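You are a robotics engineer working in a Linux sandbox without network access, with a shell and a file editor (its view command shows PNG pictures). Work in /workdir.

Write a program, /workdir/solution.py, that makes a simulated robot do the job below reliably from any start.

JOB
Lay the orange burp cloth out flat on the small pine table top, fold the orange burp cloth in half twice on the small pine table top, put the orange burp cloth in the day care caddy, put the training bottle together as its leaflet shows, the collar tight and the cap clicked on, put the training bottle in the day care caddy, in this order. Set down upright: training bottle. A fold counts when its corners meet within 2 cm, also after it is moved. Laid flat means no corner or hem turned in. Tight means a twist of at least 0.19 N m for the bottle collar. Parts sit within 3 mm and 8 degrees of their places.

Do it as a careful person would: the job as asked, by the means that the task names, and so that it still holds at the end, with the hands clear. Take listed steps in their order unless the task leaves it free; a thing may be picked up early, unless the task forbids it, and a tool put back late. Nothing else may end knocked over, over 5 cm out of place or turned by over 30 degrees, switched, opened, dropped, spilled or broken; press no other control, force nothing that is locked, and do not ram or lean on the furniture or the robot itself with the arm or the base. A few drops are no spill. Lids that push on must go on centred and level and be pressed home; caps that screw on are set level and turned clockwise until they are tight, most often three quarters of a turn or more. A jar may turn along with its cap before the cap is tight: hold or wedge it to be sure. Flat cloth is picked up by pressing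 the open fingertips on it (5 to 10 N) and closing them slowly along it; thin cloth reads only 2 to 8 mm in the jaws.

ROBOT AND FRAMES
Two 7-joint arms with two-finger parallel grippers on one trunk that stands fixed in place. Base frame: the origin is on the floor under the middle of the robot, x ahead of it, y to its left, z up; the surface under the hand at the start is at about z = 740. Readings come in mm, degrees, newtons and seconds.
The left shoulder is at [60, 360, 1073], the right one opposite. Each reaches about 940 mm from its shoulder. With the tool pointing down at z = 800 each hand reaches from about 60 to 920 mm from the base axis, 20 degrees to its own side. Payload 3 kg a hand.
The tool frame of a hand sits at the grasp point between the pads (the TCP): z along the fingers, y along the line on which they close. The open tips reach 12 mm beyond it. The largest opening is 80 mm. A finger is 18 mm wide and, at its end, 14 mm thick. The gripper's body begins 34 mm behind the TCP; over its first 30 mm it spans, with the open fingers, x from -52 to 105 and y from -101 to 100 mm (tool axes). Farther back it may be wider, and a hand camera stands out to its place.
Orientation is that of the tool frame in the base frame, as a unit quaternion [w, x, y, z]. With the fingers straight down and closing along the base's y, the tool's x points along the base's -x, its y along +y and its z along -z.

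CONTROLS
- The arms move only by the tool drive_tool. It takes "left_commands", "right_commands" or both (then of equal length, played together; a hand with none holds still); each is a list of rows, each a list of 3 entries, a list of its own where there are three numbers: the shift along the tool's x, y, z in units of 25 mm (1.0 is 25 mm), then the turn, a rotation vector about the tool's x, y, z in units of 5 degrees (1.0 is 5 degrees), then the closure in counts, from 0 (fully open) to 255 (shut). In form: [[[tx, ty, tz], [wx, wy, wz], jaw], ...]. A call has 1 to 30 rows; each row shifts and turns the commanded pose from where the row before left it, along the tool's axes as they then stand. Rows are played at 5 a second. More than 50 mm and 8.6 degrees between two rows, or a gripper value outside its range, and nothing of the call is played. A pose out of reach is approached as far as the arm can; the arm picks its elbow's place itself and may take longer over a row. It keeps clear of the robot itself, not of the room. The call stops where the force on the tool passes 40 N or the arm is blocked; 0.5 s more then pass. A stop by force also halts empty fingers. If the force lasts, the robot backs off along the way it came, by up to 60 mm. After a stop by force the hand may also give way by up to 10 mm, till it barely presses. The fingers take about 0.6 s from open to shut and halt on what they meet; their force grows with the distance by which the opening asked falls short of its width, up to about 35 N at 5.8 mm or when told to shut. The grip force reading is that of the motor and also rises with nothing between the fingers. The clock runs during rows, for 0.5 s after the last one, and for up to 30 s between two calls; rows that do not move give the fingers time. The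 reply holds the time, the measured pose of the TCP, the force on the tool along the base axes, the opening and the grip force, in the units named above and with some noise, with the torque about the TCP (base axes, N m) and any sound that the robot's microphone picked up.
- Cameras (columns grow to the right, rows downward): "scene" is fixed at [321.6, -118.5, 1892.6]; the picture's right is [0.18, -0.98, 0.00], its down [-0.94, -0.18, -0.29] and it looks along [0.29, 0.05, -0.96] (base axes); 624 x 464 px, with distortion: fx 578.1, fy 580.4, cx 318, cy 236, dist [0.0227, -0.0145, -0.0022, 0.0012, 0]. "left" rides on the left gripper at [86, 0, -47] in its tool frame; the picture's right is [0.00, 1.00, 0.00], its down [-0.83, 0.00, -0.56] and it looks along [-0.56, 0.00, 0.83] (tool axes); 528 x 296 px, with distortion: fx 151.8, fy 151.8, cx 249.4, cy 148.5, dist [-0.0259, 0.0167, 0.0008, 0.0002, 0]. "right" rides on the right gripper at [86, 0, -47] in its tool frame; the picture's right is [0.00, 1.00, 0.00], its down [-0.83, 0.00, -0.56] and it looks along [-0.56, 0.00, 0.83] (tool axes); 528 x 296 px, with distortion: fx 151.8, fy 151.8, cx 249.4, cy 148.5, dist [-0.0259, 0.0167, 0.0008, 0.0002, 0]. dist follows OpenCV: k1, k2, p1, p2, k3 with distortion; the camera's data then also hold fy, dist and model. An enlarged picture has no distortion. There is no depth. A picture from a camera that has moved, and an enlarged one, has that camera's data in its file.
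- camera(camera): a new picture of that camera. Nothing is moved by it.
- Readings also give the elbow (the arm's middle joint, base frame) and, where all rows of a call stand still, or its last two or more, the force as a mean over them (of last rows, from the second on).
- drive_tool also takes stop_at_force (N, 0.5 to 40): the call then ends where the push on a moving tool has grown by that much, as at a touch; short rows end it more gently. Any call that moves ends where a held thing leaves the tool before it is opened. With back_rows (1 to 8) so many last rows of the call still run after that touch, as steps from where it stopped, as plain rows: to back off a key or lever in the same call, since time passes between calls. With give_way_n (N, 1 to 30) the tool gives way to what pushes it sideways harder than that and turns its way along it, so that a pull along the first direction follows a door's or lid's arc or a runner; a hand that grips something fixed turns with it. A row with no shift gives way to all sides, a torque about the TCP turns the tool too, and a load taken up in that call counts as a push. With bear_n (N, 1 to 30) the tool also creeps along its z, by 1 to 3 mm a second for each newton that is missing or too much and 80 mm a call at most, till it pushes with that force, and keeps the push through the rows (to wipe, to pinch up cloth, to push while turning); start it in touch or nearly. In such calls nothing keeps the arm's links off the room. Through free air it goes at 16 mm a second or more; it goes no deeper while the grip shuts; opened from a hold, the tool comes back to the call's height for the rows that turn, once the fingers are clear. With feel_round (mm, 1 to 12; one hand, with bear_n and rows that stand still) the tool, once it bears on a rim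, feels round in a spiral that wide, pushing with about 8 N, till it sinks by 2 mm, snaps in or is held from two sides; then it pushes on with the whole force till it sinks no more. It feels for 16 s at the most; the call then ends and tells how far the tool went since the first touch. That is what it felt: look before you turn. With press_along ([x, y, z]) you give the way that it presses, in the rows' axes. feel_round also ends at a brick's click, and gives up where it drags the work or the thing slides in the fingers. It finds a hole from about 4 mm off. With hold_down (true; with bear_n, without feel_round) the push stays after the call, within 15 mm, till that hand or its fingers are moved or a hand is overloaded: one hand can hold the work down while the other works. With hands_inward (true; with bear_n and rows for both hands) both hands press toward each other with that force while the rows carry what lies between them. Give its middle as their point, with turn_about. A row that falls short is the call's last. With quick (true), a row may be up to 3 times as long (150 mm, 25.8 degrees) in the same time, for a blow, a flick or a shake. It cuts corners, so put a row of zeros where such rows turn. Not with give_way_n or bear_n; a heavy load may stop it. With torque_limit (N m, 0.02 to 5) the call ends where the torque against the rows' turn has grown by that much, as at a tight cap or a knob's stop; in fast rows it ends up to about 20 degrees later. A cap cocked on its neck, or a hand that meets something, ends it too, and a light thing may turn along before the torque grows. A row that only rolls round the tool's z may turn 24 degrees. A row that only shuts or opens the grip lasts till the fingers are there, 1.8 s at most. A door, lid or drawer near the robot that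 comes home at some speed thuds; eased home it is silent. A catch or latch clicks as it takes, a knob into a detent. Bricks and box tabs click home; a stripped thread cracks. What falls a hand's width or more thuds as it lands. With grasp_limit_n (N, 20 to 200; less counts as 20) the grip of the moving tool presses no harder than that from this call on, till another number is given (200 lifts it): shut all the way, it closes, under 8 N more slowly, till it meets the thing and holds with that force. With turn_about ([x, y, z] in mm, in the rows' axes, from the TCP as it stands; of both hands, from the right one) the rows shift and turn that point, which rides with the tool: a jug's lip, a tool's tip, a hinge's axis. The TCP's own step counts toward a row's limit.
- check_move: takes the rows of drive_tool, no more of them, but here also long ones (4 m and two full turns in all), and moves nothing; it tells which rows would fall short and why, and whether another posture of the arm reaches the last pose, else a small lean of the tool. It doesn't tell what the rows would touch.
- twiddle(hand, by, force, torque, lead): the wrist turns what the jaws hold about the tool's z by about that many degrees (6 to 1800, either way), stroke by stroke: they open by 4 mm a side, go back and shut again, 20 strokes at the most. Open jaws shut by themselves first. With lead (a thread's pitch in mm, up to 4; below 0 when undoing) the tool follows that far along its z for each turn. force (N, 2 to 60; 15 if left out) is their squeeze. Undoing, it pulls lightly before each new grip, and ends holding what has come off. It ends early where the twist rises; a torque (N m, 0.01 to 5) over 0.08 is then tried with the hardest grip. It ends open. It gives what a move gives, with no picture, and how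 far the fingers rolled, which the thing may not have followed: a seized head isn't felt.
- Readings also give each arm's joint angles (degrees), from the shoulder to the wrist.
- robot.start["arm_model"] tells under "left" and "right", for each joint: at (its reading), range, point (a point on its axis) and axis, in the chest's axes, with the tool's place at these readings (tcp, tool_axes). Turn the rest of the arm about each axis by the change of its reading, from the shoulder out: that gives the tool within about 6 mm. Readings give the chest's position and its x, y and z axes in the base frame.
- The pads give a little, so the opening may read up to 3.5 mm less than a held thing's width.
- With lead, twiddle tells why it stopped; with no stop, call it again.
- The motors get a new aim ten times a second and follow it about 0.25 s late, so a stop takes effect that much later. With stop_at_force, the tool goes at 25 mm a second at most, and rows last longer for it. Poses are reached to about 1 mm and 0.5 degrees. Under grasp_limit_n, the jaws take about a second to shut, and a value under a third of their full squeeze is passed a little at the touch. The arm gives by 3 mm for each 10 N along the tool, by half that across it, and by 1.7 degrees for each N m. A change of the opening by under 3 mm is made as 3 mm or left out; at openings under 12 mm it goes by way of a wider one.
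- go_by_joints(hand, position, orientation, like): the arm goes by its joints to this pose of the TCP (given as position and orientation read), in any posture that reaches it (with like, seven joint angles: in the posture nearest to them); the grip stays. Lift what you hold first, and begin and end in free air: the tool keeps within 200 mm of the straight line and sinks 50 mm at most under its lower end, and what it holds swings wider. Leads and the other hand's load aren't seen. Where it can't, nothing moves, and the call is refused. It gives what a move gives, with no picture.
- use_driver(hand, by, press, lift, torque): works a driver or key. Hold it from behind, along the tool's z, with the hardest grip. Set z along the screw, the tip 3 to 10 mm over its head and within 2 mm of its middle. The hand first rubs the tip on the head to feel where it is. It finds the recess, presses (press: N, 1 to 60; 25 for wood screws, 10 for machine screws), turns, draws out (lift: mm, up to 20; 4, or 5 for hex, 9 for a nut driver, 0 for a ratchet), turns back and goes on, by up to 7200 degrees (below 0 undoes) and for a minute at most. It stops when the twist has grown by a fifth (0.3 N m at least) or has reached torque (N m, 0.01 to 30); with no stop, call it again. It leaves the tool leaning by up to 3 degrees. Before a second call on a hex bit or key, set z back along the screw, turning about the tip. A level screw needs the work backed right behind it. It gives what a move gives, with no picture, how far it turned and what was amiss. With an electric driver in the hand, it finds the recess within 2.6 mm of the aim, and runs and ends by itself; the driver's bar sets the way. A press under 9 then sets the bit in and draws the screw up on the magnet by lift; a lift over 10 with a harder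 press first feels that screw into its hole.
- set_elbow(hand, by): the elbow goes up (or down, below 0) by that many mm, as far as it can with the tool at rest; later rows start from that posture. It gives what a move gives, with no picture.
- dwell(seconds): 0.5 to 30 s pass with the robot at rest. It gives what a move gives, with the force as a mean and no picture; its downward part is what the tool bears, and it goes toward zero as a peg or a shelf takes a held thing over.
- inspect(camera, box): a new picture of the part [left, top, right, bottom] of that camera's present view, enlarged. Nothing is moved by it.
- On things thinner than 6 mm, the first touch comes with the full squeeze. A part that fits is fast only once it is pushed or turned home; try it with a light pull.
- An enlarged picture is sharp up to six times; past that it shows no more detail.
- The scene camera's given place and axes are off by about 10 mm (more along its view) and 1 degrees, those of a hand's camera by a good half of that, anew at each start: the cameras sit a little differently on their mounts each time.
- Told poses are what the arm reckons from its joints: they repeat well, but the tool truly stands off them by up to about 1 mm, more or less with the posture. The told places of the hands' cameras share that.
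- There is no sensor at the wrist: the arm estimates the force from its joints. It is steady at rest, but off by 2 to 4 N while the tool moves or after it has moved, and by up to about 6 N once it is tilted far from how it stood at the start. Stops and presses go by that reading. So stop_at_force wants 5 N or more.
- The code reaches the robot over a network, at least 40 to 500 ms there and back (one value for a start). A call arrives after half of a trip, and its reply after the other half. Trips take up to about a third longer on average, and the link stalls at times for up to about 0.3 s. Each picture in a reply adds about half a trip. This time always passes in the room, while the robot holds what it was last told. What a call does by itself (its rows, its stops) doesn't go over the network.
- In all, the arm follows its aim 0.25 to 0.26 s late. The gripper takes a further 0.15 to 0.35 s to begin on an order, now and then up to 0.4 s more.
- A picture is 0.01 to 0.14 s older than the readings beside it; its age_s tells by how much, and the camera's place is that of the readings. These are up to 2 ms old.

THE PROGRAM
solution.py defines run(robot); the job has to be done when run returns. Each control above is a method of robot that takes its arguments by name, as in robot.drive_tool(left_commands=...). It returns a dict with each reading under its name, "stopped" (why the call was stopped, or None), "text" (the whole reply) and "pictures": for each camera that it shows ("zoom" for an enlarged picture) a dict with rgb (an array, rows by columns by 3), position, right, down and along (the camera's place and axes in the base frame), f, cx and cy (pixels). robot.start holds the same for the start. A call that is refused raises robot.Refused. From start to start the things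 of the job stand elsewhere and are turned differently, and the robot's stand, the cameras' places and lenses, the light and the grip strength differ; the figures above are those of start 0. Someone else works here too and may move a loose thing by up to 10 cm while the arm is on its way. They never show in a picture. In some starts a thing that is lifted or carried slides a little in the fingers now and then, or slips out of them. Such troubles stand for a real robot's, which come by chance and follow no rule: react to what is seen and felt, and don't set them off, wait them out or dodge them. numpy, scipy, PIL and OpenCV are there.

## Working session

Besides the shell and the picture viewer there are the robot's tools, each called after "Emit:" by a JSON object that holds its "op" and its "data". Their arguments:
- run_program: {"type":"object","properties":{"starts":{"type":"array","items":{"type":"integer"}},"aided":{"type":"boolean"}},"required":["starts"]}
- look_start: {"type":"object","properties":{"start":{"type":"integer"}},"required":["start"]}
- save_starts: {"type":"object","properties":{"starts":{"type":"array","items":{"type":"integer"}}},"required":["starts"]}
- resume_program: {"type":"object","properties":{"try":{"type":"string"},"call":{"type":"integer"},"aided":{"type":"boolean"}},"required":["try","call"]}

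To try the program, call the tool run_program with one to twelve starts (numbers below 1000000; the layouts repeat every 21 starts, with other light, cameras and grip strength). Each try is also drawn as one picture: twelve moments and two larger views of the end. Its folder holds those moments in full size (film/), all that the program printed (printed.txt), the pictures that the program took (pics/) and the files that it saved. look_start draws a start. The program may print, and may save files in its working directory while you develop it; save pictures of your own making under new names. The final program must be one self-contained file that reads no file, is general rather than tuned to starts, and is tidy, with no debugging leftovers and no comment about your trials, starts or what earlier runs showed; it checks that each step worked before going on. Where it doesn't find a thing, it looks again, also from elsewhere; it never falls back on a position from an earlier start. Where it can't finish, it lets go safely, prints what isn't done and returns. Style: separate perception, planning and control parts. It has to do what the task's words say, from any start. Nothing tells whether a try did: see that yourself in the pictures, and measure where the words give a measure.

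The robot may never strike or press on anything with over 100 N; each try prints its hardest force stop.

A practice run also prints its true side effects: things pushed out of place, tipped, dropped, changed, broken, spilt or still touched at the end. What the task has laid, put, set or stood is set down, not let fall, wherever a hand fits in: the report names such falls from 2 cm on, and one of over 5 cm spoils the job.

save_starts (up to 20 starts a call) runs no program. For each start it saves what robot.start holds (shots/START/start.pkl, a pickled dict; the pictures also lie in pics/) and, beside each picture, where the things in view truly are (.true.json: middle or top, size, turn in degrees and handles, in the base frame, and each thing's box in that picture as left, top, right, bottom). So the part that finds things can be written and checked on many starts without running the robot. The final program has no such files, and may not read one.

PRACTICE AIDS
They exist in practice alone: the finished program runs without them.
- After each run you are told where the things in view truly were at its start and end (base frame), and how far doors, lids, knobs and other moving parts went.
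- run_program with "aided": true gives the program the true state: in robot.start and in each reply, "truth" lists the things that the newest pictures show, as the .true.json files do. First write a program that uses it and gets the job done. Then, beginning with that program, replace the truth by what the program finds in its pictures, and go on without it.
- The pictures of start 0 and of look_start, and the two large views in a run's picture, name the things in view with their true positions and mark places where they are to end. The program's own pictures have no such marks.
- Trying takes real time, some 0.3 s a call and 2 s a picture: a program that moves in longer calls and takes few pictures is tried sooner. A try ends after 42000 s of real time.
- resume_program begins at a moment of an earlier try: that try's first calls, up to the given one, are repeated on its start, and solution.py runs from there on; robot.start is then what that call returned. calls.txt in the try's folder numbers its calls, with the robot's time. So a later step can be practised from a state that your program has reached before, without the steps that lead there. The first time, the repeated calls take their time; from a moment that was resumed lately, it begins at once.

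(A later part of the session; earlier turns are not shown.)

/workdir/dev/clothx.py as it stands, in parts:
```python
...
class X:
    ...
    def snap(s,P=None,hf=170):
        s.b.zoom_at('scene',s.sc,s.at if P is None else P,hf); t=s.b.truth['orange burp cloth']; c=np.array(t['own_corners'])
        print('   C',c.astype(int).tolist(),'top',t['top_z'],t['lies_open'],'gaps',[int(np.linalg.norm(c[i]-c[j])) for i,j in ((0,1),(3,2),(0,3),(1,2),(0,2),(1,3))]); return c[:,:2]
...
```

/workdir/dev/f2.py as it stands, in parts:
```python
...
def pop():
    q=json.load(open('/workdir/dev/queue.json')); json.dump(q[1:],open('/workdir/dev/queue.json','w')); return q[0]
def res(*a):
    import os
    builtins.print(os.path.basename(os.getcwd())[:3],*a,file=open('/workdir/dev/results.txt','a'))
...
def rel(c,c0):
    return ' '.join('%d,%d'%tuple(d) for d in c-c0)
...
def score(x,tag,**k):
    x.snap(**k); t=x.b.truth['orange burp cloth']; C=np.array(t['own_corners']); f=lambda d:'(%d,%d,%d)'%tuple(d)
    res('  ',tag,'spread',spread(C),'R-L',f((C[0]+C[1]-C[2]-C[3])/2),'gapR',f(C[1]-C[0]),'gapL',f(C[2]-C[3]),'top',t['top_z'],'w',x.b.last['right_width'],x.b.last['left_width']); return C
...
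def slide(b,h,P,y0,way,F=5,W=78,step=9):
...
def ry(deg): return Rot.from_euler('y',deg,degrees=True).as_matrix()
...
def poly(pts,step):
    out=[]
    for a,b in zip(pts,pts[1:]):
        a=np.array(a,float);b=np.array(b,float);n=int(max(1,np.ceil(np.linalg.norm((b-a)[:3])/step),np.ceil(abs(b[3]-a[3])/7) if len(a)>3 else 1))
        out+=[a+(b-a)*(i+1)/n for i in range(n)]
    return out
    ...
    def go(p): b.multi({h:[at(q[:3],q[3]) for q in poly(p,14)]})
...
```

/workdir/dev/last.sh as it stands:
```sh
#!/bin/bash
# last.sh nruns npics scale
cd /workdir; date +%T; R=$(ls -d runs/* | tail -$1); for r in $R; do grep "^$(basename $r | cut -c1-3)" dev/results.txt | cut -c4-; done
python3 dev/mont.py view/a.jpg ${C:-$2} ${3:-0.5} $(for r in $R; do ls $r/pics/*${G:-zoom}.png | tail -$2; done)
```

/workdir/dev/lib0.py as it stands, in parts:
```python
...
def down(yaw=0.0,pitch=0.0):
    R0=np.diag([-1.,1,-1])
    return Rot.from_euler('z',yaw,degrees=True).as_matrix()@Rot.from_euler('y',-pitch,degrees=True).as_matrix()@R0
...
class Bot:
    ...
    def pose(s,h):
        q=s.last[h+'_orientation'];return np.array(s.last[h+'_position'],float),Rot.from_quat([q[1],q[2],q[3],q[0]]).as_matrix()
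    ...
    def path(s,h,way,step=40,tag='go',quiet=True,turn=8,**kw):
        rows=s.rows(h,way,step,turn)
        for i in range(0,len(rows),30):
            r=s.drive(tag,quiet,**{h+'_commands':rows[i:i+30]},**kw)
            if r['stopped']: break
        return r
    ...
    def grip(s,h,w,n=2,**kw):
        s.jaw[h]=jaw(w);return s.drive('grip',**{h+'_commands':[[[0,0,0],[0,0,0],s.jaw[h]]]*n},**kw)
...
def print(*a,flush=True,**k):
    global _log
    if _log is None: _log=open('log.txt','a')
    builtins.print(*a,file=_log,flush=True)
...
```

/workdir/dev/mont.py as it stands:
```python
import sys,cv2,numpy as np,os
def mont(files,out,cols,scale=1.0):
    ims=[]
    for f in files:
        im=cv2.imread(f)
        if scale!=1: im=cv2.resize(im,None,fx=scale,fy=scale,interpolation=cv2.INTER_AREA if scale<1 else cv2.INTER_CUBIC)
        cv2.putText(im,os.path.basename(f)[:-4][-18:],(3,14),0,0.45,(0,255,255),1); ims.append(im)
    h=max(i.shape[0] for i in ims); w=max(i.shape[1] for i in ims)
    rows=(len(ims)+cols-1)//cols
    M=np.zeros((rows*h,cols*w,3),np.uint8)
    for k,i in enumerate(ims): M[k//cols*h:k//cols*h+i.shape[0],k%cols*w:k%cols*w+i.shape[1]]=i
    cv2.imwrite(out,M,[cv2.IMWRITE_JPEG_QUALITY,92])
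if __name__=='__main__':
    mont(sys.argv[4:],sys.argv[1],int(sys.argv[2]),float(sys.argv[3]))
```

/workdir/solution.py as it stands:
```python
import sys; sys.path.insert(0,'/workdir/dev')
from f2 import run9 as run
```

View /workdir/view/a.jpg

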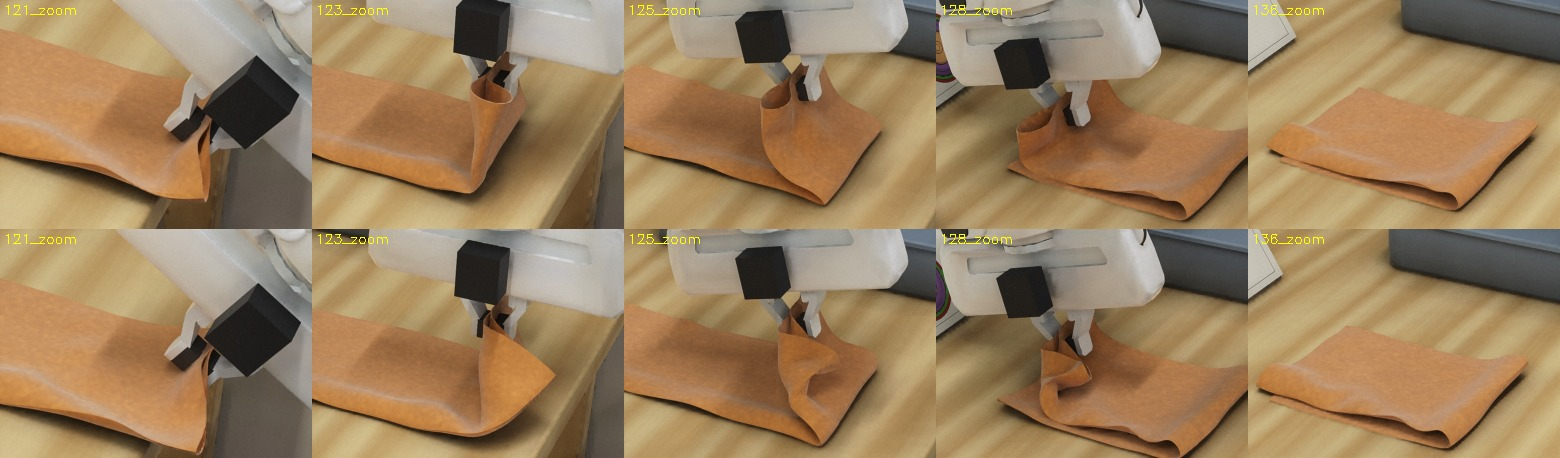

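```bash
cd /workdir; cat dev/layouts.py | head -20; python3 dev/layouts.py | cut -c1-220 | head -24
```

```text
import json,glob,numpy as np
def load(s):
    T={}
    for f in sorted(glob.glob(f'/workdir/shots/{s}/pics/*.true.json')):
        for t in json.load(open(f))['things']: T.setdefault(t['name'],t)
    return T
if __name__=='__main__':
  for s in range(21):
    T=load(s); c=np.array(T['small pine table top']['top'][:2])
    cl=np.array(T['orange burp cloth']['own_corners'])[:,:2]
    P=' '.join(f"{n.split()[-1][:4]}({T[n]['centre'][0]-c[0]:.0f},{T[n]['centre'][1]-c[1]:.0f})" for n in ['training bottle','name band','handle ring','air vent','bottle nipple','bottle collar','travel cap','bottle leaflet'] if n in T)
    print(s,c.astype(int),'c0',(cl[0]-c).astype(int),'c2',(cl[2]-c).astype(int),'r0=%d'%np.hypot(*(cl[0]+[17,22]-[60,-360])),P, T.get('bottle leaflet',{}).get('yaw'))
0 [710 -82] c0 [-269  -92] c2 [-90 121] r0=449 bott(-122,200) band(30,204) ring(-252,254) vent(-292,421) nipp(-143,378) coll(-51,315) cap(119,361) None
1 [760 -82] c0 [-201  -93] c2 [12 85] r0=555 bott(-116,205) band(61,293) ring(-320,378) vent(-204,269) nipp(-296,258) coll(-199,381) cap(-48,379) leaf(193,6) -96.0
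2 [810 -32] c0 [-198  -82] c2 [-42 149] r0=628 bott(-79,316) band(-31,206) ring(-312,304) vent(-124,419) nipp(12,324) coll(-175,208) cap(-265,442) None
3 [ 710 -133] c0 [-182 -126] c2 [-24 102] r0=500 bott(46,453) band(-17,195) ring(-288,238) vent(-169,392) nipp(-131,186) coll(-102,296) cap(-9,350) None
4 [760 -32] c0 [-205 -128] c2 [-67 114] r0=558 bott(82,336) band(3,198) ring(-118,360) vent(-278,339) nipp(-320,197) coll(-102,202) cap(-14,364) None
5 [610 -82] c0 [-221 -112] c2 [-27  86] r0=393 bott(-121,375) band(7,151) ring(-264,280) vent(-262,403) nipp(-134,256) coll(88,372) cap(85,287) leaf(239,99) -88.0
6 [710 -83] c0 [-257 -127] c2 [-65  74] r0=444 bott(-72,381) band(49,293) ring(-255,255) vent(-233,400) nipp(-73,260) coll(32,460) cap(31,166) None
7 [710 -82] c0 [-248 -125] c2 [-84  99] r0=454 bott(-91,315) band(61,121) ring(-246,362) vent(-123,394) nipp(-268,238) coll(70,370) cap(-28,398) leaf(231,-31) -92.0
8 [ 810 -132] c0 [-172 -135] c2 [-5 86] r0=606 bott(-18,384) band(-94,241) ring(-302,291) vent(-257,413) nipp(-197,260) coll(-164,343) cap(5,264) None
9 [760 -33] c0 [-186 -132] c2 [-11  84] r0=573 bott(-109,252) band(20,266) ring(-276,330) vent(-217,216) nipp(-191,375) coll(-93,376) cap(102,401) leaf(193,-55) -101.0
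10 [610 -83] c0 [-283  -78] c2 [-98 129] r0=359 bott(-180,229) band(-47,306) ring(-279,300) vent(-56,396) nipp(45,156) coll(-182,347) cap(190,273) None
11 [610 -82] c0 [-232 -129] c2 [-62  91] r0=376 bott(-286,457) band(5,166) ring(-290,307) vent(-196,349) nipp(-124,251) coll(-120,353) cap(20,337) leaf(203,-46) -88.0
12 [ 710 -133] c0 [-217  -90] c2 [-31 117] r0=477 bott(-151,258) band(76,197) ring(-274,268) vent(-79,415) nipp(-206,370) coll(159,345) cap(-31,218) None
13 [710 -33] c0 [-258 -101] c2 [-49  84] r0=478 bott(-141,297) band(-58,188) ring(-252,338) vent(56,300) nipp(-217,208) coll(-110,401) cap(53,377) None
14 [710 -83] c0 [-174  -75] c2 [ 14 130] r0=541 bott(136,358) band(-146,225) ring(-253,343) vent(-167,302) nipp(-299,215) coll(18,201) cap(25,368) None
15 [760 -82] c0 [-255 -114] c2 [-51  76] r0=498 bott(-139,313) band(14,193) ring(-273,367) vent(-287,228) nipp(-152,230) coll(-124,405) cap(47,313) None
16 [710 -82] c0 [-242 -130] c2 [-50  72] r0=457 bott(-68,224) band(68,183) ring(-235,322) vent(-246,428) nipp(-234,227) coll(-120,351) cap(43,392) leaf(237,-36) -87.0
17 [710 -33] c0 [-193 -136] c2 [-27  88] r0=519 bott(-88,247) band(32,266) ring(-319,410) vent(-299,285) nipp(166,282) coll(-199,234) cap(-139,408) leaf(189,-38) -85.0
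18 [610 -82] c0 [-292  -89] c2 [-101  113] r0=346 bott(-69,293) band(155,346) ring(-302,371) vent(-195,229) nipp(32,245) coll(-295,240) cap(183,248) leaf(184,-75) -96.0
19 [710 -82] c0 [-215  -65] c2 [-27 140] r0=509 bott(-182,272) band(-56,177) ring(-312,281) vent(-217,424) nipp(-87,291) coll(-102,380) cap(55,441) None
20 [ 660 -132] c0 [-266 -110] c2 [-63  80] r0=377 bott(-130,246) band(-24,434) ring(-249,305) vent(-196,460) nipp(-125,355) coll(-20,325) cap(136,384) leaf(188,-54) -99.0
```

```bash
cd /workdir; cat >> dev/f2.py <<'E'
def run10(robot):
    t0=time.time(); b=Bot(robot); T=b.truth['small pine table top']['top']; xe=T[0]-355; yc=T[1]-5; b.jaw={h:jaw(70) for h in ('left','right')}
    def at(h,T,t,w=70):
        R=ry(-t)@down(90 if h=='right' else -90); return (np.array(T,float)-12*R[:,2]+w/2*(ry(-t)@[1,0,0]),R)
    Y={'left':yc+130,'right':yc-130}
    for X_,z,t in ((xe+150,950,0),(xe+20,900,20),(xe-40,800,35),(xe-40,712,35),(xe-8,712,35),(xe-3,750,35),(xe+60,800,0),(xe+230,770,-15)):
        g={h:at(h,[X_,Y[h],z],t) for h in Y}; r=b.many(g,25)
        res(int(xe),(X_-xe,z,t),r['stopped'] and r['stopped'][:60],*[(int(np.linalg.norm(b.pose(h)[0]-g[h][0])),int(np.degrees(Rot.from_matrix(b.pose(h)[1].T@g[h][1]).magnitude())),np.round(r[h+'_elbow']).astype(int).tolist(),np.round(r[h+'_joint angles']).astype(int).tolist()) for h in Y])
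        if z==712 and X_==xe-40: b.cam('scene')
    res('wall',t0%10000,time.time()%10000)
E
sed -i 's/run9/run10/' solution.py
```

```text
(no output)
```

Emit:
{"op": "run_program", "data": {"starts": [10,20], "aided": true}}

```text
start 10: the program ran to its end; ended at 16 s after 9 calls; force stops 0; side effects: none; picture: runs/064_start10/film.png
truly, at the start (base frame, mm): orange burp cloth middle [418.0, -59.0, 751.0], its own corners [[327.0, -161.0, 741.0], [565.0, -220.0, 746.0], [512.0, 46.0, 741.0], [271.0, 100.0, 742.0]], 60% lying open; small pine table top top [610.0, -83.0, 740.0], turned 90.0 degrees; day caddy top [470.0, -395.0, 744.0], turned -90.0 degrees; training bottle middle [430.0, 146.0, 789.0], turned 98.0 degrees; name band middle [563.0, 223.0, 749.0], turned 32.0 degrees; handle ring middle [331.0, 217.0, 757.0], turned 99.0 degrees; air vent middle [554.0, 313.0, 751.0], turned 22.0 degrees; bottle nipple middle [655.0, 73.0, 758.0], turned 28.0 degrees; bottle collar middle [428.0, 264.0, 752.0], turned -31.0 degrees; travel cap middle [800.0, 190.0, 761.0], turned 80.0 degrees; day care caddy middle [470.0, -395.0, 770.0], turned -90.0 degrees; chocolate chip blondie middle [510.0, 483.0, 754.0], turned -93.0 degrees; lemon bar middle [400.0, 483.0, 754.0], turned -89.0 degrees; small baking sheet middle [455.0, 520.0, 746.0], turned -90.0 degrees
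truly, at the end (base frame, mm): orange burp cloth middle [418.0, -59.0, 751.0], its own corners [[327.0, -161.0, 741.0], [565.0, -220.0, 746.0], [512.0, 46.0, 741.0], [271.0, 100.0, 742.0]], 60% lying open; small pine table top top [610.0, -83.0, 740.0], turned 90.0 degrees; day caddy top [470.0, -395.0, 744.0], turned -90.0 degrees; training bottle middle [430.0, 146.0, 789.0], turned 98.0 degrees; name band middle [563.0, 223.0, 749.0], turned 32.0 degrees; handle ring middle [331.0, 217.0, 757.0], turned 99.0 degrees; air vent middle [554.0, 313.0, 751.0], turned 22.0 degrees; bottle nipple middle [655.0, 73.0, 758.0], turned 28.0 degrees; bottle collar middle [428.0, 264.0, 752.0], turned -31.0 degrees; travel cap middle [800.0, 190.0, 761.0], turned 80.0 degrees; day care caddy middle [470.0, -395.0, 770.0], turned -90.0 degrees; bottle leaflet middle [827.0, -102.0, 873.0], turned -87.0 degrees; chocolate chip blondie middle [510.0, 483.0, 754.0], turned -93.0 degrees

start 20: the program ran to its end; ended at 12 s after 9 calls; force stops 0; side effects: burp cloth is still touched; picture: runs/064_start20/film.png
truly, at the start (base frame, mm): orange burp cloth middle [495.0, -149.0, 751.0], its own corners [[394.0, -242.0, 741.0], [629.0, -319.0, 744.0], [597.0, -52.0, 741.0], [361.0, 22.0, 742.0]], 61% lying open; small pine table top top [660.0, -132.0, 740.0], turned 90.0 degrees; day caddy top [520.0, -445.0, 744.0], turned -90.0 degrees; training bottle middle [530.0, 114.0, 789.0], turned 40.0 degrees; name band middle [636.0, 302.0, 749.0], turned -3.0 degrees; handle ring middle [411.0, 173.0, 757.0], turned 125.0 degrees; air vent middle [464.0, 328.0, 751.0], turned 32.0 degrees; bottle nipple middle [535.0, 223.0, 758.0], turned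 61.0 degrees; bottle collar middle [640.0, 193.0, 752.0], turned 113.0 degrees; travel cap middle [796.0, 252.0, 761.0], turned 17.0 degrees; day care caddy middle [520.0, -445.0, 770.0], turned -90.0 degrees; bottle leaflet middle [848.0, -186.0, 873.0], turned -99.0 degrees; lemon bar middle [450.0, 433.0, 754.0], turned -89.0 degrees; chocolate chip blondie middle [560.0, 433.0, 754.0], turned -93.0 degrees
truly, at the end (base frame, mm): orange burp cloth middle [495.0, -149.0, 751.0], its own corners [[394.0, -242.0, 741.0], [629.0, -320.0, 743.0], [597.0, -52.0, 741.0], [361.0, 22.0, 742.0]], 61% lying open; small pine table top top [660.0, -132.0, 740.0], turned 90.0 degrees; day caddy top [520.0, -445.0, 744.0], turned -90.0 degrees; training bottle middle [530.0, 114.0, 789.0], turned 40.0 degrees; name band middle [636.0, 302.0, 749.0], turned -3.0 degrees; handle ring middle [411.0, 173.0, 757.0], turned 125.0 degrees; air vent middle [464.0, 328.0, 751.0], turned 32.0 degrees; bottle nipple middle [535.0, 223.0, 758.0], turned 61.0 degrees; bottle collar middle [640.0, 193.0, 752.0], turned 113.0 degrees; travel cap middle [796.0, 252.0, 761.0], turned 17.0 degrees; day care caddy middle [520.0, -445.0, 770.0], turned -90.0 degrees; bottle leaflet middle [848.0, -186.0, 873.0], turned -99.0 degrees; chocolate chip blondie middle [560.0, 433.0, 754.0], turned -93.0 degrees
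```

```bash
cd /workdir; G=scene dev/last.sh 2 1 1.0; python3 dev/mont.py view/a.jpg 2 1 $(for r in $(ls -d runs/* | tail -2); do ls $r/pics/*scene.png | tail -1; done); ls runs/064*/film
```

```text
22:14:37
 305 (150.0, 950, 0) None (0, 0, [178, 283, 1368], [23, 11, 18, 122, -5, 48, -46]) (0, 0, [91, -351, 1398], [10, -9, 2, 147, 0, 42, -78])
 255 (150.0, 950, 0) None (0, 0, [123, 307, 1389], [24, 0, 16, 136, 0, 44, -50]) (0, 0, [62, -362, 1400], [22, -14, -2, 153, -1, 42, -69])
 305 (20.0, 900, 20) stopped in row 6 (right hand): the arm was blocked (forearm  (9, 1, [105, 300, 1391], [30, -1, 22, 148, -34, 25, -9]) (17, 2, [13, -504, 1362], [49, -36, -46, 174, -64, 30, -28])
 305 (-40.0, 800, 35) stopped in row 2 (right hand): the arm was blocked (forearm  (120, 16, [106, 299, 1391], [30, -1, 22, 148, -35, 25, -8]) (128, 17, [12, -505, 1361], [49, -36, -46, 174, -65, 30, -28])
 305 (-40.0, 712, 35) None (175, 14, [119, 292, 1387], [29, 2, 22, 148, -46, 24, 2]) (203, 17, [12, -505, 1361], [49, -36, -46, 174, -65, 30, -28])
 255 (20.0, 900, 20) None (0, 0, [29, 326, 1396], [24, -15, 32, 162, -24, 21, -12]) (25, 3, [-197, -163, 1034], [-23, -99, 84, 174, 89, 83, -106])
 255 (-40.0, 800, 35) None (96, 12, [32, 315, 1395], [18, -14, 38, 163, -34, 19, -2]) (134, 18, [-198, -163, 1035], [-23, -98, 84, 174, 90, 83, -106])
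 305 (-8.0, 712, 35) stopped in row 2 (right hand): the arm was blocked (forearm  (164, 13, [120, 291, 1387], [29, 2, 22, 148, -47, 23, 4]) (191, 17, [13, -506, 1361], [49, -36, -47, 174, -65, 30, -28])
 305 (-3.0, 750, 35) None (108, 11, [133, 284, 1382], [30, 4, 21, 148, -58, 23, 13]) (152, 17, [13, -506, 1362], [49, -36, -47, 174, -65, 30, -28])
 255 (-40.0, 712, 35) None (156, 11, [46, 302, 1394], [10, -11, 46, 162, -46, 16, 10]) (207, 18, [-198, -164, 1035], [-23, -98, 84, 174, 90, 83, -106])
 305 (60.0, 800, 0) stopped in row 2 (right hand): the arm was blocked; the comm (87, 23, [135, 283, 1381], [30, 5, 21, 147, -58, 23, 13]) (115, 17, [15, -505, 1362], [49, -36, -47, 174, -65, 30, -28])
 255 (-8.0, 712, 35) None (130, 9, [75, 294, 1392], [2, -6, 52, 160, -63, 18, 25]) (193, 18, [-198, -163, 1035], [-23, -98, 85, 174, 90, 83, -106])
 255 (-3.0, 750, 35) None (78, 8, [102, 293, 1390], [0, -1, 54, 158, -74, 22, 35]) (153, 17, [-203, -168, 1048], [-22, -96, 85, 174, 90, 80, -105])
 305 (230.0, 770, -15) None (1, 0, [340, 276, 1219], [9, 50, 29, 95, -18, 54, -47]) (0, 0, [309, -475, 1251], [142, -46, -133, 118, -40, 52, -55])
 wall 1656.2819538116455 1667.453131198883
 255 (60.0, 800, 0) None (0, 0, [250, 340, 1337], [-14, 25, 53, 146, -48, 27, -9]) (1, 0, [-91, -74, 1121], [-48, -79, 100, 161, 96, 76, -118])
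 255 (230.0, 770, -15) None (1, 0, [346, 365, 1230], [-13, 51, 47, 111, -38, 51, -35]) (1, 0, [145, -45, 1093], [-91, -83, 103, 122, 83, 88, -121])
 wall 1656.5903766155243 1669.7103114128113
 305 (150.0, 950, 0) None (0, 0, [178, 283, 1368], [23, 11, 18, 122, -5, 48, -46]) (0, 0, [91, -351, 1398], [10, -9, 2, 147, 0, 42, -78])
 255 (150.0, 950, 0) None (0, 0, [123, 307, 1389], [24, 0, 16, 136, 0, 44, -50]) (0, 0, [62, -362, 1400], [22, -14, -2, 153, -1, 42, -69])
 305 (20.0, 900, 20) stopped in row 6 (right hand): the arm was blocked (forearm  (9, 1, [105, 300, 1391], [30, -1, 22, 148, -34, 25, -9]) (17, 2, [13, -504, 1362], [49, -36, -46, 174, -64, 30, -28])
 305 (-40.0, 800, 35) stopped in row 2 (right hand): the arm was blocked (forearm  (120, 16, [106, 299, 1391], [30, -1, 22, 148, -35, 25, -8]) (128, 17, [12, -505, 1361], [49, -36, -46, 174, -65, 30, -28])
 305 (-40.0, 712, 35) None (175, 14, [119, 292, 1387], [29, 2, 22, 148, -46, 24, 2]) (203, 17, [12, -505, 1361], [49, -36, -46, 174, -65, 30, -28])
 255 (20.0, 900, 20) None (0, 0, [29, 326, 1396], [24, -15, 32, 162, -24, 21, -12]) (25, 3, [-197, -163, 1034], [-23, -99, 84, 174, 89, 83, -106])
 255 (-40.0, 800, 35) None (96, 12, [32, 315, 1395], [18, -14, 38, 163, -34, 19, -2]) (134, 18, [-198, -163, 1035], [-23, -98, 84, 174, 90, 83, -106])
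 305 (-8.0, 712, 35) stopped in row 2 (right hand): the arm was blocked (forearm  (164, 13, [120, 291, 1387], [29, 2, 22, 148, -47, 23, 4]) (191, 17, [13, -506, 1361], [49, -36, -47, 174, -65, 30, -28])
 305 (-3.0, 750, 35) None (108, 11, [133, 284, 1382], [30, 4, 21, 148, -58, 23, 13]) (152, 17, [13, -506, 1362], [49, -36, -47, 174, -65, 30, -28])
 255 (-40.0, 712, 35) None (156, 11, [46, 302, 1394], [10, -11, 46, 162, -46, 16, 10]) (207, 18, [-198, -164, 1035], [-23, -98, 84, 174, 90, 83, -106])
 305 (60.0, 800, 0) stopped in row 2 (right hand): the arm was blocked; the comm (87, 23, [135, 283, 1381], [30, 5, 21, 147, -58, 23, 13]) (115, 17, [15, -505, 1362], [49, -36, -47, 174, -65, 30, -28])
 255 (-8.0, 712, 35) None (130, 9, [75, 294, 1392], [2, -6, 52, 160, -63, 18, 25]) (193, 18, [-198, -163, 1035], [-23, -98, 85, 174, 90, 83, -106])
 255 (-3.0, 750, 35) None (78, 8, [102, 293, 1390], [0, -1, 54, 158, -74, 22, 35]) (153, 17, [-203, -168, 1048], [-22, -96, 85, 174, 90, 80, -105])
 305 (230.0, 770, -15) None (1, 0, [340, 276, 1219], [9, 50, 29, 95, -18, 54, -47]) (0, 0, [309, -475, 1251], [142, -46, -133, 118, -40, 52, -55])
 wall 1656.2819538116455 1667.453131198883
 255 (60.0, 800, 0) None (0, 0, [250, 340, 1337], [-14, 25, 53, 146, -48, 27, -9]) (1, 0, [-91, -74, 1121], [-48, -79, 100, 161, 96, 76, -118])
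 255 (230.0, 770, -15) None (1, 0, [346, 365, 1230], [-13, 51, 47, 111, -38, 51, -35]) (1, 0, [145, -45, 1093], [-91, -83, 103, 122, 83, 88, -121])
 wall 1656.5903766155243 1669.7103114128113
runs/064_start10/film:
00_0s.png
01_0s.png
02_8s.png
03_8s.png
04_8s.png
05_10s.png
06_10s.png
07_16s.png
08_16s.png
09_16s.png
10_16s.png
11_16s.png

runs/064_start20/film:
00_0s.png
01_0s.png
02_5s.png
03_5s.png
04_5s.png
05_7s.png
06_7s.png
07_12s.png
08_12s.png
09_12s.png
10_12s.png
11_12s.png
```

View /workdir/view/a.jpg

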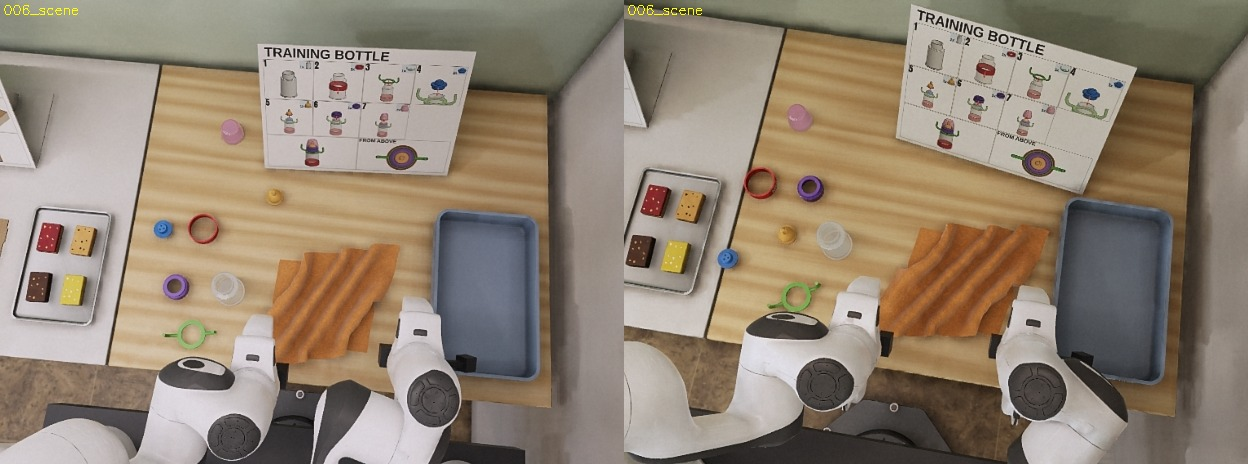

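View /workdir/runs/064_start10/film.png

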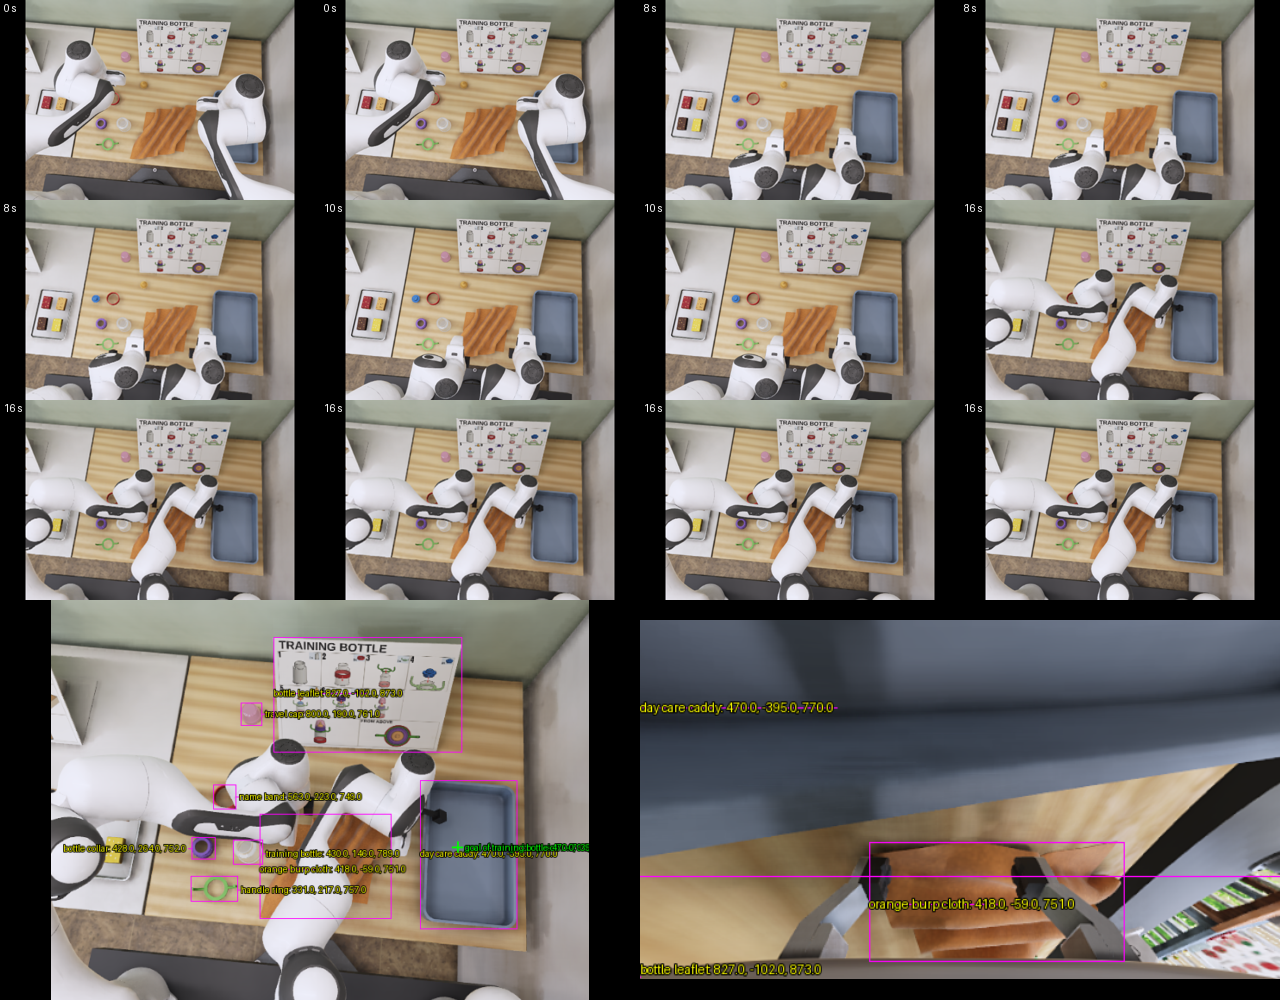

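```bash
cd /workdir; cat >> dev/f2.py <<'E'
def run11(robot):
    b=Bot(robot); T=b.truth['small pine table top']['top']; xe=T[0]-355; yc=T[1]; b.jaw={h:0 for h in ('left','right')}
    def at(h,T,t,yaw,w=80):
        R=ry(-t)@down(yaw); return (np.array(T,float)-12*R[:,2]+w/2*(ry(-t)@[1,0,0]),R)
    for h,yaw,ys in (('left',-90,(-140,-80,-20)),('right',90,(-80,-20))):
        b.go(h,[xe+150,ys[1],950],down(yaw)); b.go(h,[xe+20,ys[1],850],down(yaw)); pic=b.cam(h)
        for y in ys:
            for t in (10,15,20,25,35):
                out=[]
                for X_ in (-35,-10):
                    zs=list(range(770,700,-4))
                    rows=b.rows(h,[at(h,[xe+X_,y,800],t,yaw)]+[at(h,[xe+X_,y,z],t,yaw) for z in zs],n=1)
                    r=robot.check_move(**{h+'_commands':rows}); out.append(r['text'][:150].replace('\n',' '))
                    if t==20 and X_==-35 and y==ys[0]: res({k:str(v)[:600] for k,v in r.items()})
                print(h,y,t,out)
        b.go(h,[xe+150,ys[1],950],down(yaw)); b.go(h,[500,400 if h=='left' else -350,1050],down(yaw/2))
E
sed -i 's/run10/run11/' solution.py; sed -i 's/for r in \$R; do grep "^\$(basename \$r | cut -c1-3)" dev\/results.txt | cut -c4-; done/for r in $(for r in $R; do basename $r | cut -c1-3; done | uniq); do grep "^$r" dev\/results.txt | cut -c4-; done/' dev/last.sh
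```

```text
(no output)
```

Emit:
{"op": "run_program", "data": {"starts": [10], "aided": true}}

```text
start 10: the program ran to its end; ended at 29 s after 60 calls; force stops 0; side effects: none; picture: runs/065_start10/film.png
truly, at the start (base frame, mm): orange burp cloth middle [418.0, -59.0, 751.0], its own corners [[327.0, -161.0, 741.0], [565.0, -220.0, 746.0], [512.0, 46.0, 741.0], [271.0, 100.0, 742.0]], 60% lying open; small pine table top top [610.0, -83.0, 740.0], turned 90.0 degrees; day caddy top [470.0, -395.0, 744.0], turned -90.0 degrees; training bottle middle [430.0, 146.0, 789.0], turned 98.0 degrees; name band middle [563.0, 223.0, 749.0], turned 32.0 degrees; handle ring middle [331.0, 217.0, 757.0], turned 99.0 degrees; air vent middle [554.0, 313.0, 751.0], turned 22.0 degrees; bottle nipple middle [655.0, 73.0, 758.0], turned 28.0 degrees; bottle collar middle [428.0, 264.0, 752.0], turned -31.0 degrees; travel cap middle [800.0, 190.0, 761.0], turned 80.0 degrees; day care caddy middle [470.0, -395.0, 770.0], turned -90.0 degrees; chocolate chip blondie middle [510.0, 483.0, 754.0], turned -93.0 degrees; lemon bar middle [400.0, 483.0, 754.0], turned -89.0 degrees; small baking sheet middle [455.0, 520.0, 746.0], turned -90.0 degrees
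truly, at the end (base frame, mm): orange burp cloth middle [418.0, -59.0, 751.0], its own corners [[327.0, -161.0, 741.0], [565.0, -220.0, 746.0], [512.0, 46.0, 741.0], [271.0, 100.0, 742.0]], 60% lying open; small pine table top top [610.0, -83.0, 740.0], turned 90.0 degrees; day caddy top [470.0, -395.0, 744.0], turned -90.0 degrees; training bottle middle [430.0, 146.0, 789.0], turned 98.0 degrees; name band middle [563.0, 223.0, 749.0], turned 32.0 degrees; handle ring middle [331.0, 217.0, 757.0], turned 99.0 degrees; air vent middle [554.0, 313.0, 751.0], turned 22.0 degrees; bottle nipple middle [655.0, 73.0, 758.0], turned 28.0 degrees; bottle collar middle [428.0, 264.0, 752.0], turned -31.0 degrees; travel cap middle [800.0, 190.0, 761.0], turned 80.0 degrees; day care caddy middle [470.0, -395.0, 770.0], turned -90.0 degrees; chocolate chip blondie middle [510.0, 483.0, 754.0], turned -93.0 degrees; lemon bar middle [400.0, 483.0, 754.0], turned -89.0 degrees; small baking sheet middle [455.0, 520.0, 746.0], turned -90.0 degrees; raspberry bar middle [510.0, 558.0, 754.0], turned -91.0 degrees; fudge brownie middle [400.0, 558.0, 754.0], turned -87.0 degrees
truly, parts that move: brown pizza box inner wall turns from 90 (shut) to 0 (open) degrees: -0 at the start, -0 to -0 on the way, -0 at the end
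```

```bash
cd /workdir; grep ^065 dev/results.txt | head -1; cut -c1-260 runs/065*/log.txt | head -4; python3 dev/mont.py view/a.jpg 2 1.4 runs/065*/pics/*_left.png runs/065*/pics/*_right.png; ls runs/065*/pics
```

```text
065 {'stopped': 'None', 'text': "left hand would fall short: row 16, 17, 18, 19 (row 16: the arm would meet the robot's body; short by 5.0 mm and 0.0 degrees; no clear posture reaches the last pose from here; it does with the tool turned by [0.0, 15.0, 0.0] degrees about the base axes)", 'left hand would fall short': "row 16, 17, 18, 19 (row 16: the arm would meet the robot's body; short by 5.0 mm and 0.0 degrees; no clear posture reaches the last pose from here; it does with the tool turned by [0.0, 15.0, 0.0] degrees about the base axes)", 'truth': "[{'name': 'orange burp cloth', 'centre': [418.0, -59.0, 751.0], 'corners': [[271.0, 100.0, 742.0], [327.0, -161.0, 741.0], [565.0, -220.0, 746.0], [512.0, 46.0, 741.0]], 'top_z': 776.0, 'own_corners': [[327.0, -161.0, 741.0], [565.0, -220.0, 746.0], [512.0, 46.0, 741.0], [271.0, 100.0, 742.0]], 'lies_open': 0.6}, {'name': 'small pine table top', 'top': [610.0, -83.0, 740.0], 'size': [925.0, 710.0], 'yaw': 90.0}, {'name': 'day caddy', 'top': [470.0, -395.0, 744.0], 'size': [202.0, 332.0], 'yaw': -90.0}, {'name': 'training bottle', 'centre': [430.0, 146.0, 789.0], 'size': [64.0, 64.0, 98.0], 'ya", 'pictures': '{}'}
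left -140 10 ["left hand would fall short: row 19 (row 19: the arm would meet the robot's body; short by 4.0 mm and 0.0 degrees; no clear posture reaches the last po", 'every row is in reach']
left -140 15 ["left hand would fall short: row 18, 19 (row 18: the arm would meet the robot's body; short by 7.0 mm and 0.0 degrees; no clear posture reaches the las", 'every row is in reach']
left -140 20 ["left hand would fall short: row 16, 17, 18, 19 (row 16: the arm would meet the robot's body; short by 5.0 mm and 0.0 degrees; no clear posture reaches", 'every row is in reach']
left -140 25 ["left hand would fall short: row 15, 16, 17, 18, 19 (row 15: the arm would meet the robot's body; short by 5.0 mm and 0.0 degrees; no clear posture rea", "left hand would fall short: row 19 (row 19: the arm would meet the robot's body; short by 7
000_left.json
000_left.png
000_right.json
000_right.png
000_scene.json
000_scene.png
003_left.json
003_left.png
041_right.json
041_right.png
```

```bash
cd /workdir; python3 - <<'E'
import re,ast
for l in open('runs/065_start10/log.txt'):
    m=re.match(r'(left|right) (-?\d+) (\d+) (\[.*\])',l)
    if not m: print(l[:150]); continue
    o=[]
    for s in ast.literal_eval(m[4]):
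        k=re.search(r'short: row (\d+).*?\(row \d+: ([^;]*)',s)
        o.append('ok' if 'every row' in s else (f'zmin {770-4*(int(k[1])-3)} {k[2][-20:]}' if k else s[:60]))
    print(m[1],m[2],m[3],o)
E
```

```text
left -140 10 ["zmin 706 eet the robot's body", 'ok']
left -140 15 ["zmin 710 eet the robot's body", 'ok']
left -140 20 ["zmin 718 eet the robot's body", 'ok']
left -140 25 ["zmin 722 eet the robot's body", "zmin 706 eet the robot's body"]
left -140 35 ["zmin 734 eet the robot's body", "zmin 730 eet the robot's body"]
left -80 10 ["zmin 706 eet the robot's body", 'ok']
left -80 15 ["zmin 714 eet the robot's body", 'ok']
left -80 20 ["zmin 718 eet the robot's body", 'ok']
left -80 25 ["zmin 722 eet the robot's body", "zmin 706 eet the robot's body"]
left -80 35 ["zmin 734 eet the robot's body", "zmin 730 eet the robot's body"]
left -20 10 ["zmin 706 eet the robot's body", 'ok']
left -20 15 ["zmin 714 eet the robot's body", 'ok']
left -20 20 ["zmin 718 eet the robot's body", 'ok']
left -20 25 ["zmin 722 eet the robot's body", "zmin 706 eet the robot's body"]
left -20 35 ["zmin 734 eet the robot's body", "zmin 730 eet the robot's body"]
right -80 10 ["zmin 706 eet the robot's body", 'ok']
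right -80 15 ["zmin 714 eet the robot's body", 'ok']
right -80 20 ["zmin 718 eet the robot's body", 'ok']
right -80 25 ["zmin 722 eet the robot's body", "zmin 710 eet the robot's body"]
right -80 35 ["zmin 734 eet the robot's body", "zmin 730 eet the robot's body"]
right -20 10 ["zmin 706 eet the robot's body", 'ok']
right -20 15 ["zmin 714 eet the robot's body", 'ok']
right -20 20 ["zmin 718 eet the robot's body", 'ok']
right -20 25 ["zmin 722 eet the robot's body", "zmin 710 eet the robot's body"]
right -20 35 ["zmin 734 eet the robot's body", "zmin 730 eet the robot's body"]
```

```bash
cd /workdir; cat >> dev/f2.py <<'E'
def run12(robot):
    o=dict(du=58,phi=22,phi1=0,H=52,H2=35,z1=12,short=25,op=50,fw=28,W=80,shift=0,carry=1,zg=756,ins=10,path=[(-36,721),(-17,718),(-12,730),(-7,740),(-2,746)]); o.update(e:=pop()); res(e)
    x=X(robot); b=x.b; h='right'; c=x.snap(); b.jaw={'left':255,'right':0}; xe=405
    if o['shift']: P=c.mean(0)+[0,68]; slide(b,h,P,90,[(P+[o['shift'],0],90)],step=3); c=x.snap(); res('  overhang',xe-c[2:,0])
    A=(c[2]+c[3])/2; B=(c[0]+c[1])/2; y=A[1]+o['du']; phi=o['phi']; b.jaw[h]=jaw(o['W'])
    R=lambda t: ry(-t)@down(90)
    def at(T,t,w=0): return (np.array(T,float)-12*R(t)[:,2]+w/2*(ry(-t)@[1,0,0]),R(t))
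    def C(tag,**k):
        x.snap(**k); t=b.truth['orange burp cloth']; C=np.array(t['own_corners']); tip=b.pose(h)[0]+12*b.pose(h)[1][:,2]
        res('  ',tag,'w',b.last['right_width'],'c2,c3-tip',(C[2:]-tip).round().astype(int).tolist(),'c0 moved',(C[0,:2]-c[0]).round(),'top',t['top_z']); return C
    W=o['W']
    b.go(h,*at([xe-40,y,820],phi,W)); b.go(h,*at([xe-40,y,740],phi,W),20); b.cam(h); b.path(h,[at([xe+dx,y,z],phi,W) for dx,z in o['path']],7,quiet=False)
    T=np.array([xe+o['path'][-1][0],y,o['path'][-1][1]]); ws=list(np.linspace(W,0,9)[1:])
    b.multi({h:[at(T,phi,w) for w in [W]*2+ws]},ws+[0,0]); C('grip',P=T,hf=70)
    E=np.array([B[0]-o['short'],B[1]+o['du']+3,744+o['z1']]); H=o['H']
    pts=[[*T,phi],[*(T+[15,0,H*.6]),phi*.4],[*(T+[60,0,H]),-8],[*(T+[130,0,H]),-15],[*(E+[-50,0,o['H2']-o['z1']]),o['phi1']],[*E,o['phi1']]]
    def go(p): b.multi({h:[at(q[:3],q[3]) for q in poly(p,16)]})
    go(pts); C('end',P=E-[40,0,0],hf=100); b.cam(h)
    b.grip(h,o['op'],n=2,quiet=True); b.cam(h)
    b.rel(h,[o['fw']+20,0,0],7); b.rel(h,[0,0,100],30); b.go(h,[560,-400,1000],down(90)); c=score(x,'fold',P=E-[80,0,0],hf=100)
    if not o['carry']: return
    K=np.array(b.truth['orange burp cloth']['corners'])[:,:2]; K=K[np.argsort(K[:,0])]; rm=K[:2].mean(0)
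    P=rm+[o['ins'],0]; b.jaw[h]=jaw(60); b.go(h,[*P,850],None); b.go(h,[*P,790],None,25); b.go(h,[*P,o['zg']],None,6); b.grip(h,0,n=3); score(x,'ridge',P=[*P,760],hf=70)
    b.go(h,[*(P+[5,0]),800],None,10); b.go(h,[*(P+[70,0]),900],None,16); b.go(h,[*(P+[130,0]),960],None,16); b.go(h,[*(P+[130,0]),1020],None,20)
    y=-395; far=786; hem=far-140
    b.go(h,[hem,y,1020],None,25); b.go(h,[hem,y,955],None,20)
    for dx,z in ((-25,915),(-165,800),(-180,776)): b.go(h,[hem+dx,y,z],None,14)
    b.grip(h,26,n=1,quiet=True); b.rel(h,[-8,0,10],5); b.rel(h,[0,0,150],30); b.cam('right'); b.go(h,[500,-100,1100]); score(x,'caddy',P=[600,y,770],hf=130)
E
sed -i 's/run11/run12/' solution.py; echo '[{},{"shift":7,"phi1":8},{"shift":-7}]' > dev/queue.json
```

```text
(no output)
```

Emit:
{"op": "resume_program", "data": {"try": "059_start15", "call": 86, "aided": true}}

```text
start 15: the program ran to its end; ended at 180 s after 37 calls; force stops 0; side effects: none; picture: runs/066_start15/film.png
truly, at the start (base frame, mm): orange burp cloth middle [606.0, -102.0, 751.0], its own corners [[505.0, -196.0, 741.0], [737.0, -275.0, 746.0], [709.0, -6.0, 741.0], [475.0, 71.0, 742.0]], 59% lying open; small pine table top top [760.0, -82.0, 740.0], turned 90.0 degrees; day caddy top [620.0, -395.0, 744.0], turned -90.0 degrees; training bottle middle [621.0, 231.0, 789.0], turned 8.0 degrees; name band middle [774.0, 111.0, 749.0], turned 20.0 degrees; handle ring middle [487.0, 285.0, 757.0], turned -90.0 degrees; air vent middle [473.0, 146.0, 751.0], turned 128.0 degrees; bottle nipple middle [608.0, 148.0, 758.0], turned 151.0 degrees; bottle collar middle [636.0, 323.0, 752.0], turned -114.0 degrees; travel cap middle [807.0, 231.0, 761.0], turned -62.0 degrees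; day care caddy middle [620.0, -395.0, 770.0], turned -90.0 degrees; lemon bar middle [550.0, 483.0, 754.0], turned -89.0 degrees; chocolate chip blondie middle [660.0, 483.0, 754.0], turned -93.0 degrees; small baking sheet middle [605.0, 520.0, 746.0], turned -90.0 degrees; fudge brownie middle [550.0, 558.0, 754.0], turned -87.0 degrees; raspberry bar middle [660.0, 558.0, 754.0], turned -91.0 degrees
truly, at the end (base frame, mm): orange burp cloth middle [630.0, -347.0, 771.0], its own corners [[680.0, -355.0, 745.0], [581.0, -367.0, 745.0], [693.0, -358.0, 746.0], [684.0, -360.0, 746.0]], 17% lying open; small pine table top top [760.0, -82.0, 740.0], turned 90.0 degrees; training bottle middle [621.0, 231.0, 789.0], turned 8.0 degrees; name band middle [776.0, 112.0, 749.0], turned 19.0 degrees; handle ring middle [487.0, 285.0, 757.0], turned -90.0 degrees; air vent middle [473.0, 146.0, 751.0], turned 128.0 degrees; bottle nipple middle [608.0, 148.0, 758.0], turned 151.0 degrees; bottle collar middle [636.0, 323.0, 752.0], turned -114.0 degrees; travel cap middle [807.0, 231.0, 761.0], turned -62.0 degrees
```

Emit:
{"op": "resume_program", "data": {"try": "059_start15", "call": 86, "aided": true}}

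```text
start 15: the program ran to its end; ended at 200 s after 46 calls; force stops 0; side effects: none; picture: runs/067_start15/film.png
truly, at the start (base frame, mm): orange burp cloth middle [606.0, -102.0, 751.0], its own corners [[505.0, -196.0, 741.0], [737.0, -275.0, 746.0], [709.0, -6.0, 741.0], [475.0, 71.0, 742.0]], 59% lying open; small pine table top top [760.0, -82.0, 740.0], turned 90.0 degrees; day caddy top [620.0, -395.0, 744.0], turned -90.0 degrees; training bottle middle [621.0, 231.0, 789.0], turned 8.0 degrees; name band middle [774.0, 111.0, 749.0], turned 20.0 degrees; handle ring middle [487.0, 285.0, 757.0], turned -90.0 degrees; air vent middle [473.0, 146.0, 751.0], turned 128.0 degrees; bottle nipple middle [608.0, 148.0, 758.0], turned 151.0 degrees; bottle collar middle [636.0, 323.0, 752.0], turned -114.0 degrees; travel cap middle [807.0, 231.0, 761.0], turned -62.0 degrees; day care caddy middle [620.0, -395.0, 770.0], turned -90.0 degrees; lemon bar middle [550.0, 483.0, 754.0], turned -89.0 degrees; chocolate chip blondie middle [660.0, 483.0, 754.0], turned -93.0 degrees; small baking sheet middle [605.0, 520.0, 746.0], turned -90.0 degrees; fudge brownie middle [550.0, 558.0, 754.0], turned -87.0 degrees; raspberry bar middle [660.0, 558.0, 754.0], turned -91.0 degrees
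truly, at the end (base frame, mm): orange burp cloth middle [514.0, -398.0, 750.0], its own corners [[605.0, -465.0, 745.0], [583.0, -467.0, 745.0], [589.0, -466.0, 748.0], [607.0, -465.0, 748.0]], 25% lying open; small pine table top top [760.0, -82.0, 740.0], turned 90.0 degrees; training bottle middle [621.0, 231.0, 789.0], turned 8.0 degrees; name band middle [776.0, 112.0, 749.0], turned 19.0 degrees; handle ring middle [487.0, 285.0, 757.0], turned -90.0 degrees; air vent middle [473.0, 146.0, 751.0], turned 128.0 degrees; bottle nipple middle [608.0, 148.0, 758.0], turned 151.0 degrees; bottle collar middle [636.0, 323.0, 752.0], turned -114.0 degrees; travel cap middle [807.0, 231.0, 761.0], turned -62.0 degrees
```

Emit:
{"op": "resume_program", "data": {"try": "059_start15", "call": 86, "aided": true}}

```text
start 15: the program ran to its end; ended at 199 s after 46 calls; force stops 0; side effects: none; picture: runs/068_start15/film.png
truly, at the start (base frame, mm): orange burp cloth middle [606.0, -102.0, 751.0], its own corners [[505.0, -196.0, 741.0], [737.0, -275.0, 746.0], [709.0, -6.0, 741.0], [475.0, 71.0, 742.0]], 59% lying open; small pine table top top [760.0, -82.0, 740.0], turned 90.0 degrees; day caddy top [620.0, -395.0, 744.0], turned -90.0 degrees; training bottle middle [621.0, 231.0, 789.0], turned 8.0 degrees; name band middle [774.0, 111.0, 749.0], turned 20.0 degrees; handle ring middle [487.0, 285.0, 757.0], turned -90.0 degrees; air vent middle [473.0, 146.0, 751.0], turned 128.0 degrees; bottle nipple middle [608.0, 148.0, 758.0], turned 151.0 degrees; bottle collar middle [636.0, 323.0, 752.0], turned -114.0 degrees; travel cap middle [807.0, 231.0, 761.0], turned -62.0 degrees; day care caddy middle [620.0, -395.0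, 770.0], turned -90.0 degrees; lemon bar middle [550.0, 483.0, 754.0], turned -89.0 degrees; chocolate chip blondie middle [660.0, 483.0, 754.0], turned -93.0 degrees; small baking sheet middle [605.0, 520.0, 746.0], turned -90.0 degrees; fudge brownie middle [550.0, 558.0, 754.0], turned -87.0 degrees; raspberry bar middle [660.0, 558.0, 754.0], turned -91.0 degrees
truly, at the end (base frame, mm): orange burp cloth middle [508.0, -396.0, 750.0], its own corners [[596.0, -464.0, 746.0], [594.0, -454.0, 745.0], [594.0, -456.0, 749.0], [602.0, -460.0, 748.0]], 25% lying open; small pine table top top [760.0, -82.0, 740.0], turned 90.0 degrees; training bottle middle [621.0, 231.0, 789.0], turned 8.0 degrees; name band middle [776.0, 112.0, 749.0], turned 19.0 degrees; handle ring middle [487.0, 285.0, 757.0], turned -90.0 degrees; air vent middle [473.0, 146.0, 751.0], turned 128.0 degrees; bottle nipple middle [608.0, 148.0, 758.0], turned 151.0 degrees; bottle collar middle [636.0, 323.0, 752.0], turned -114.0 degrees; travel cap middle [807.0, 231.0, 761.0], turned -62.0 degrees
```

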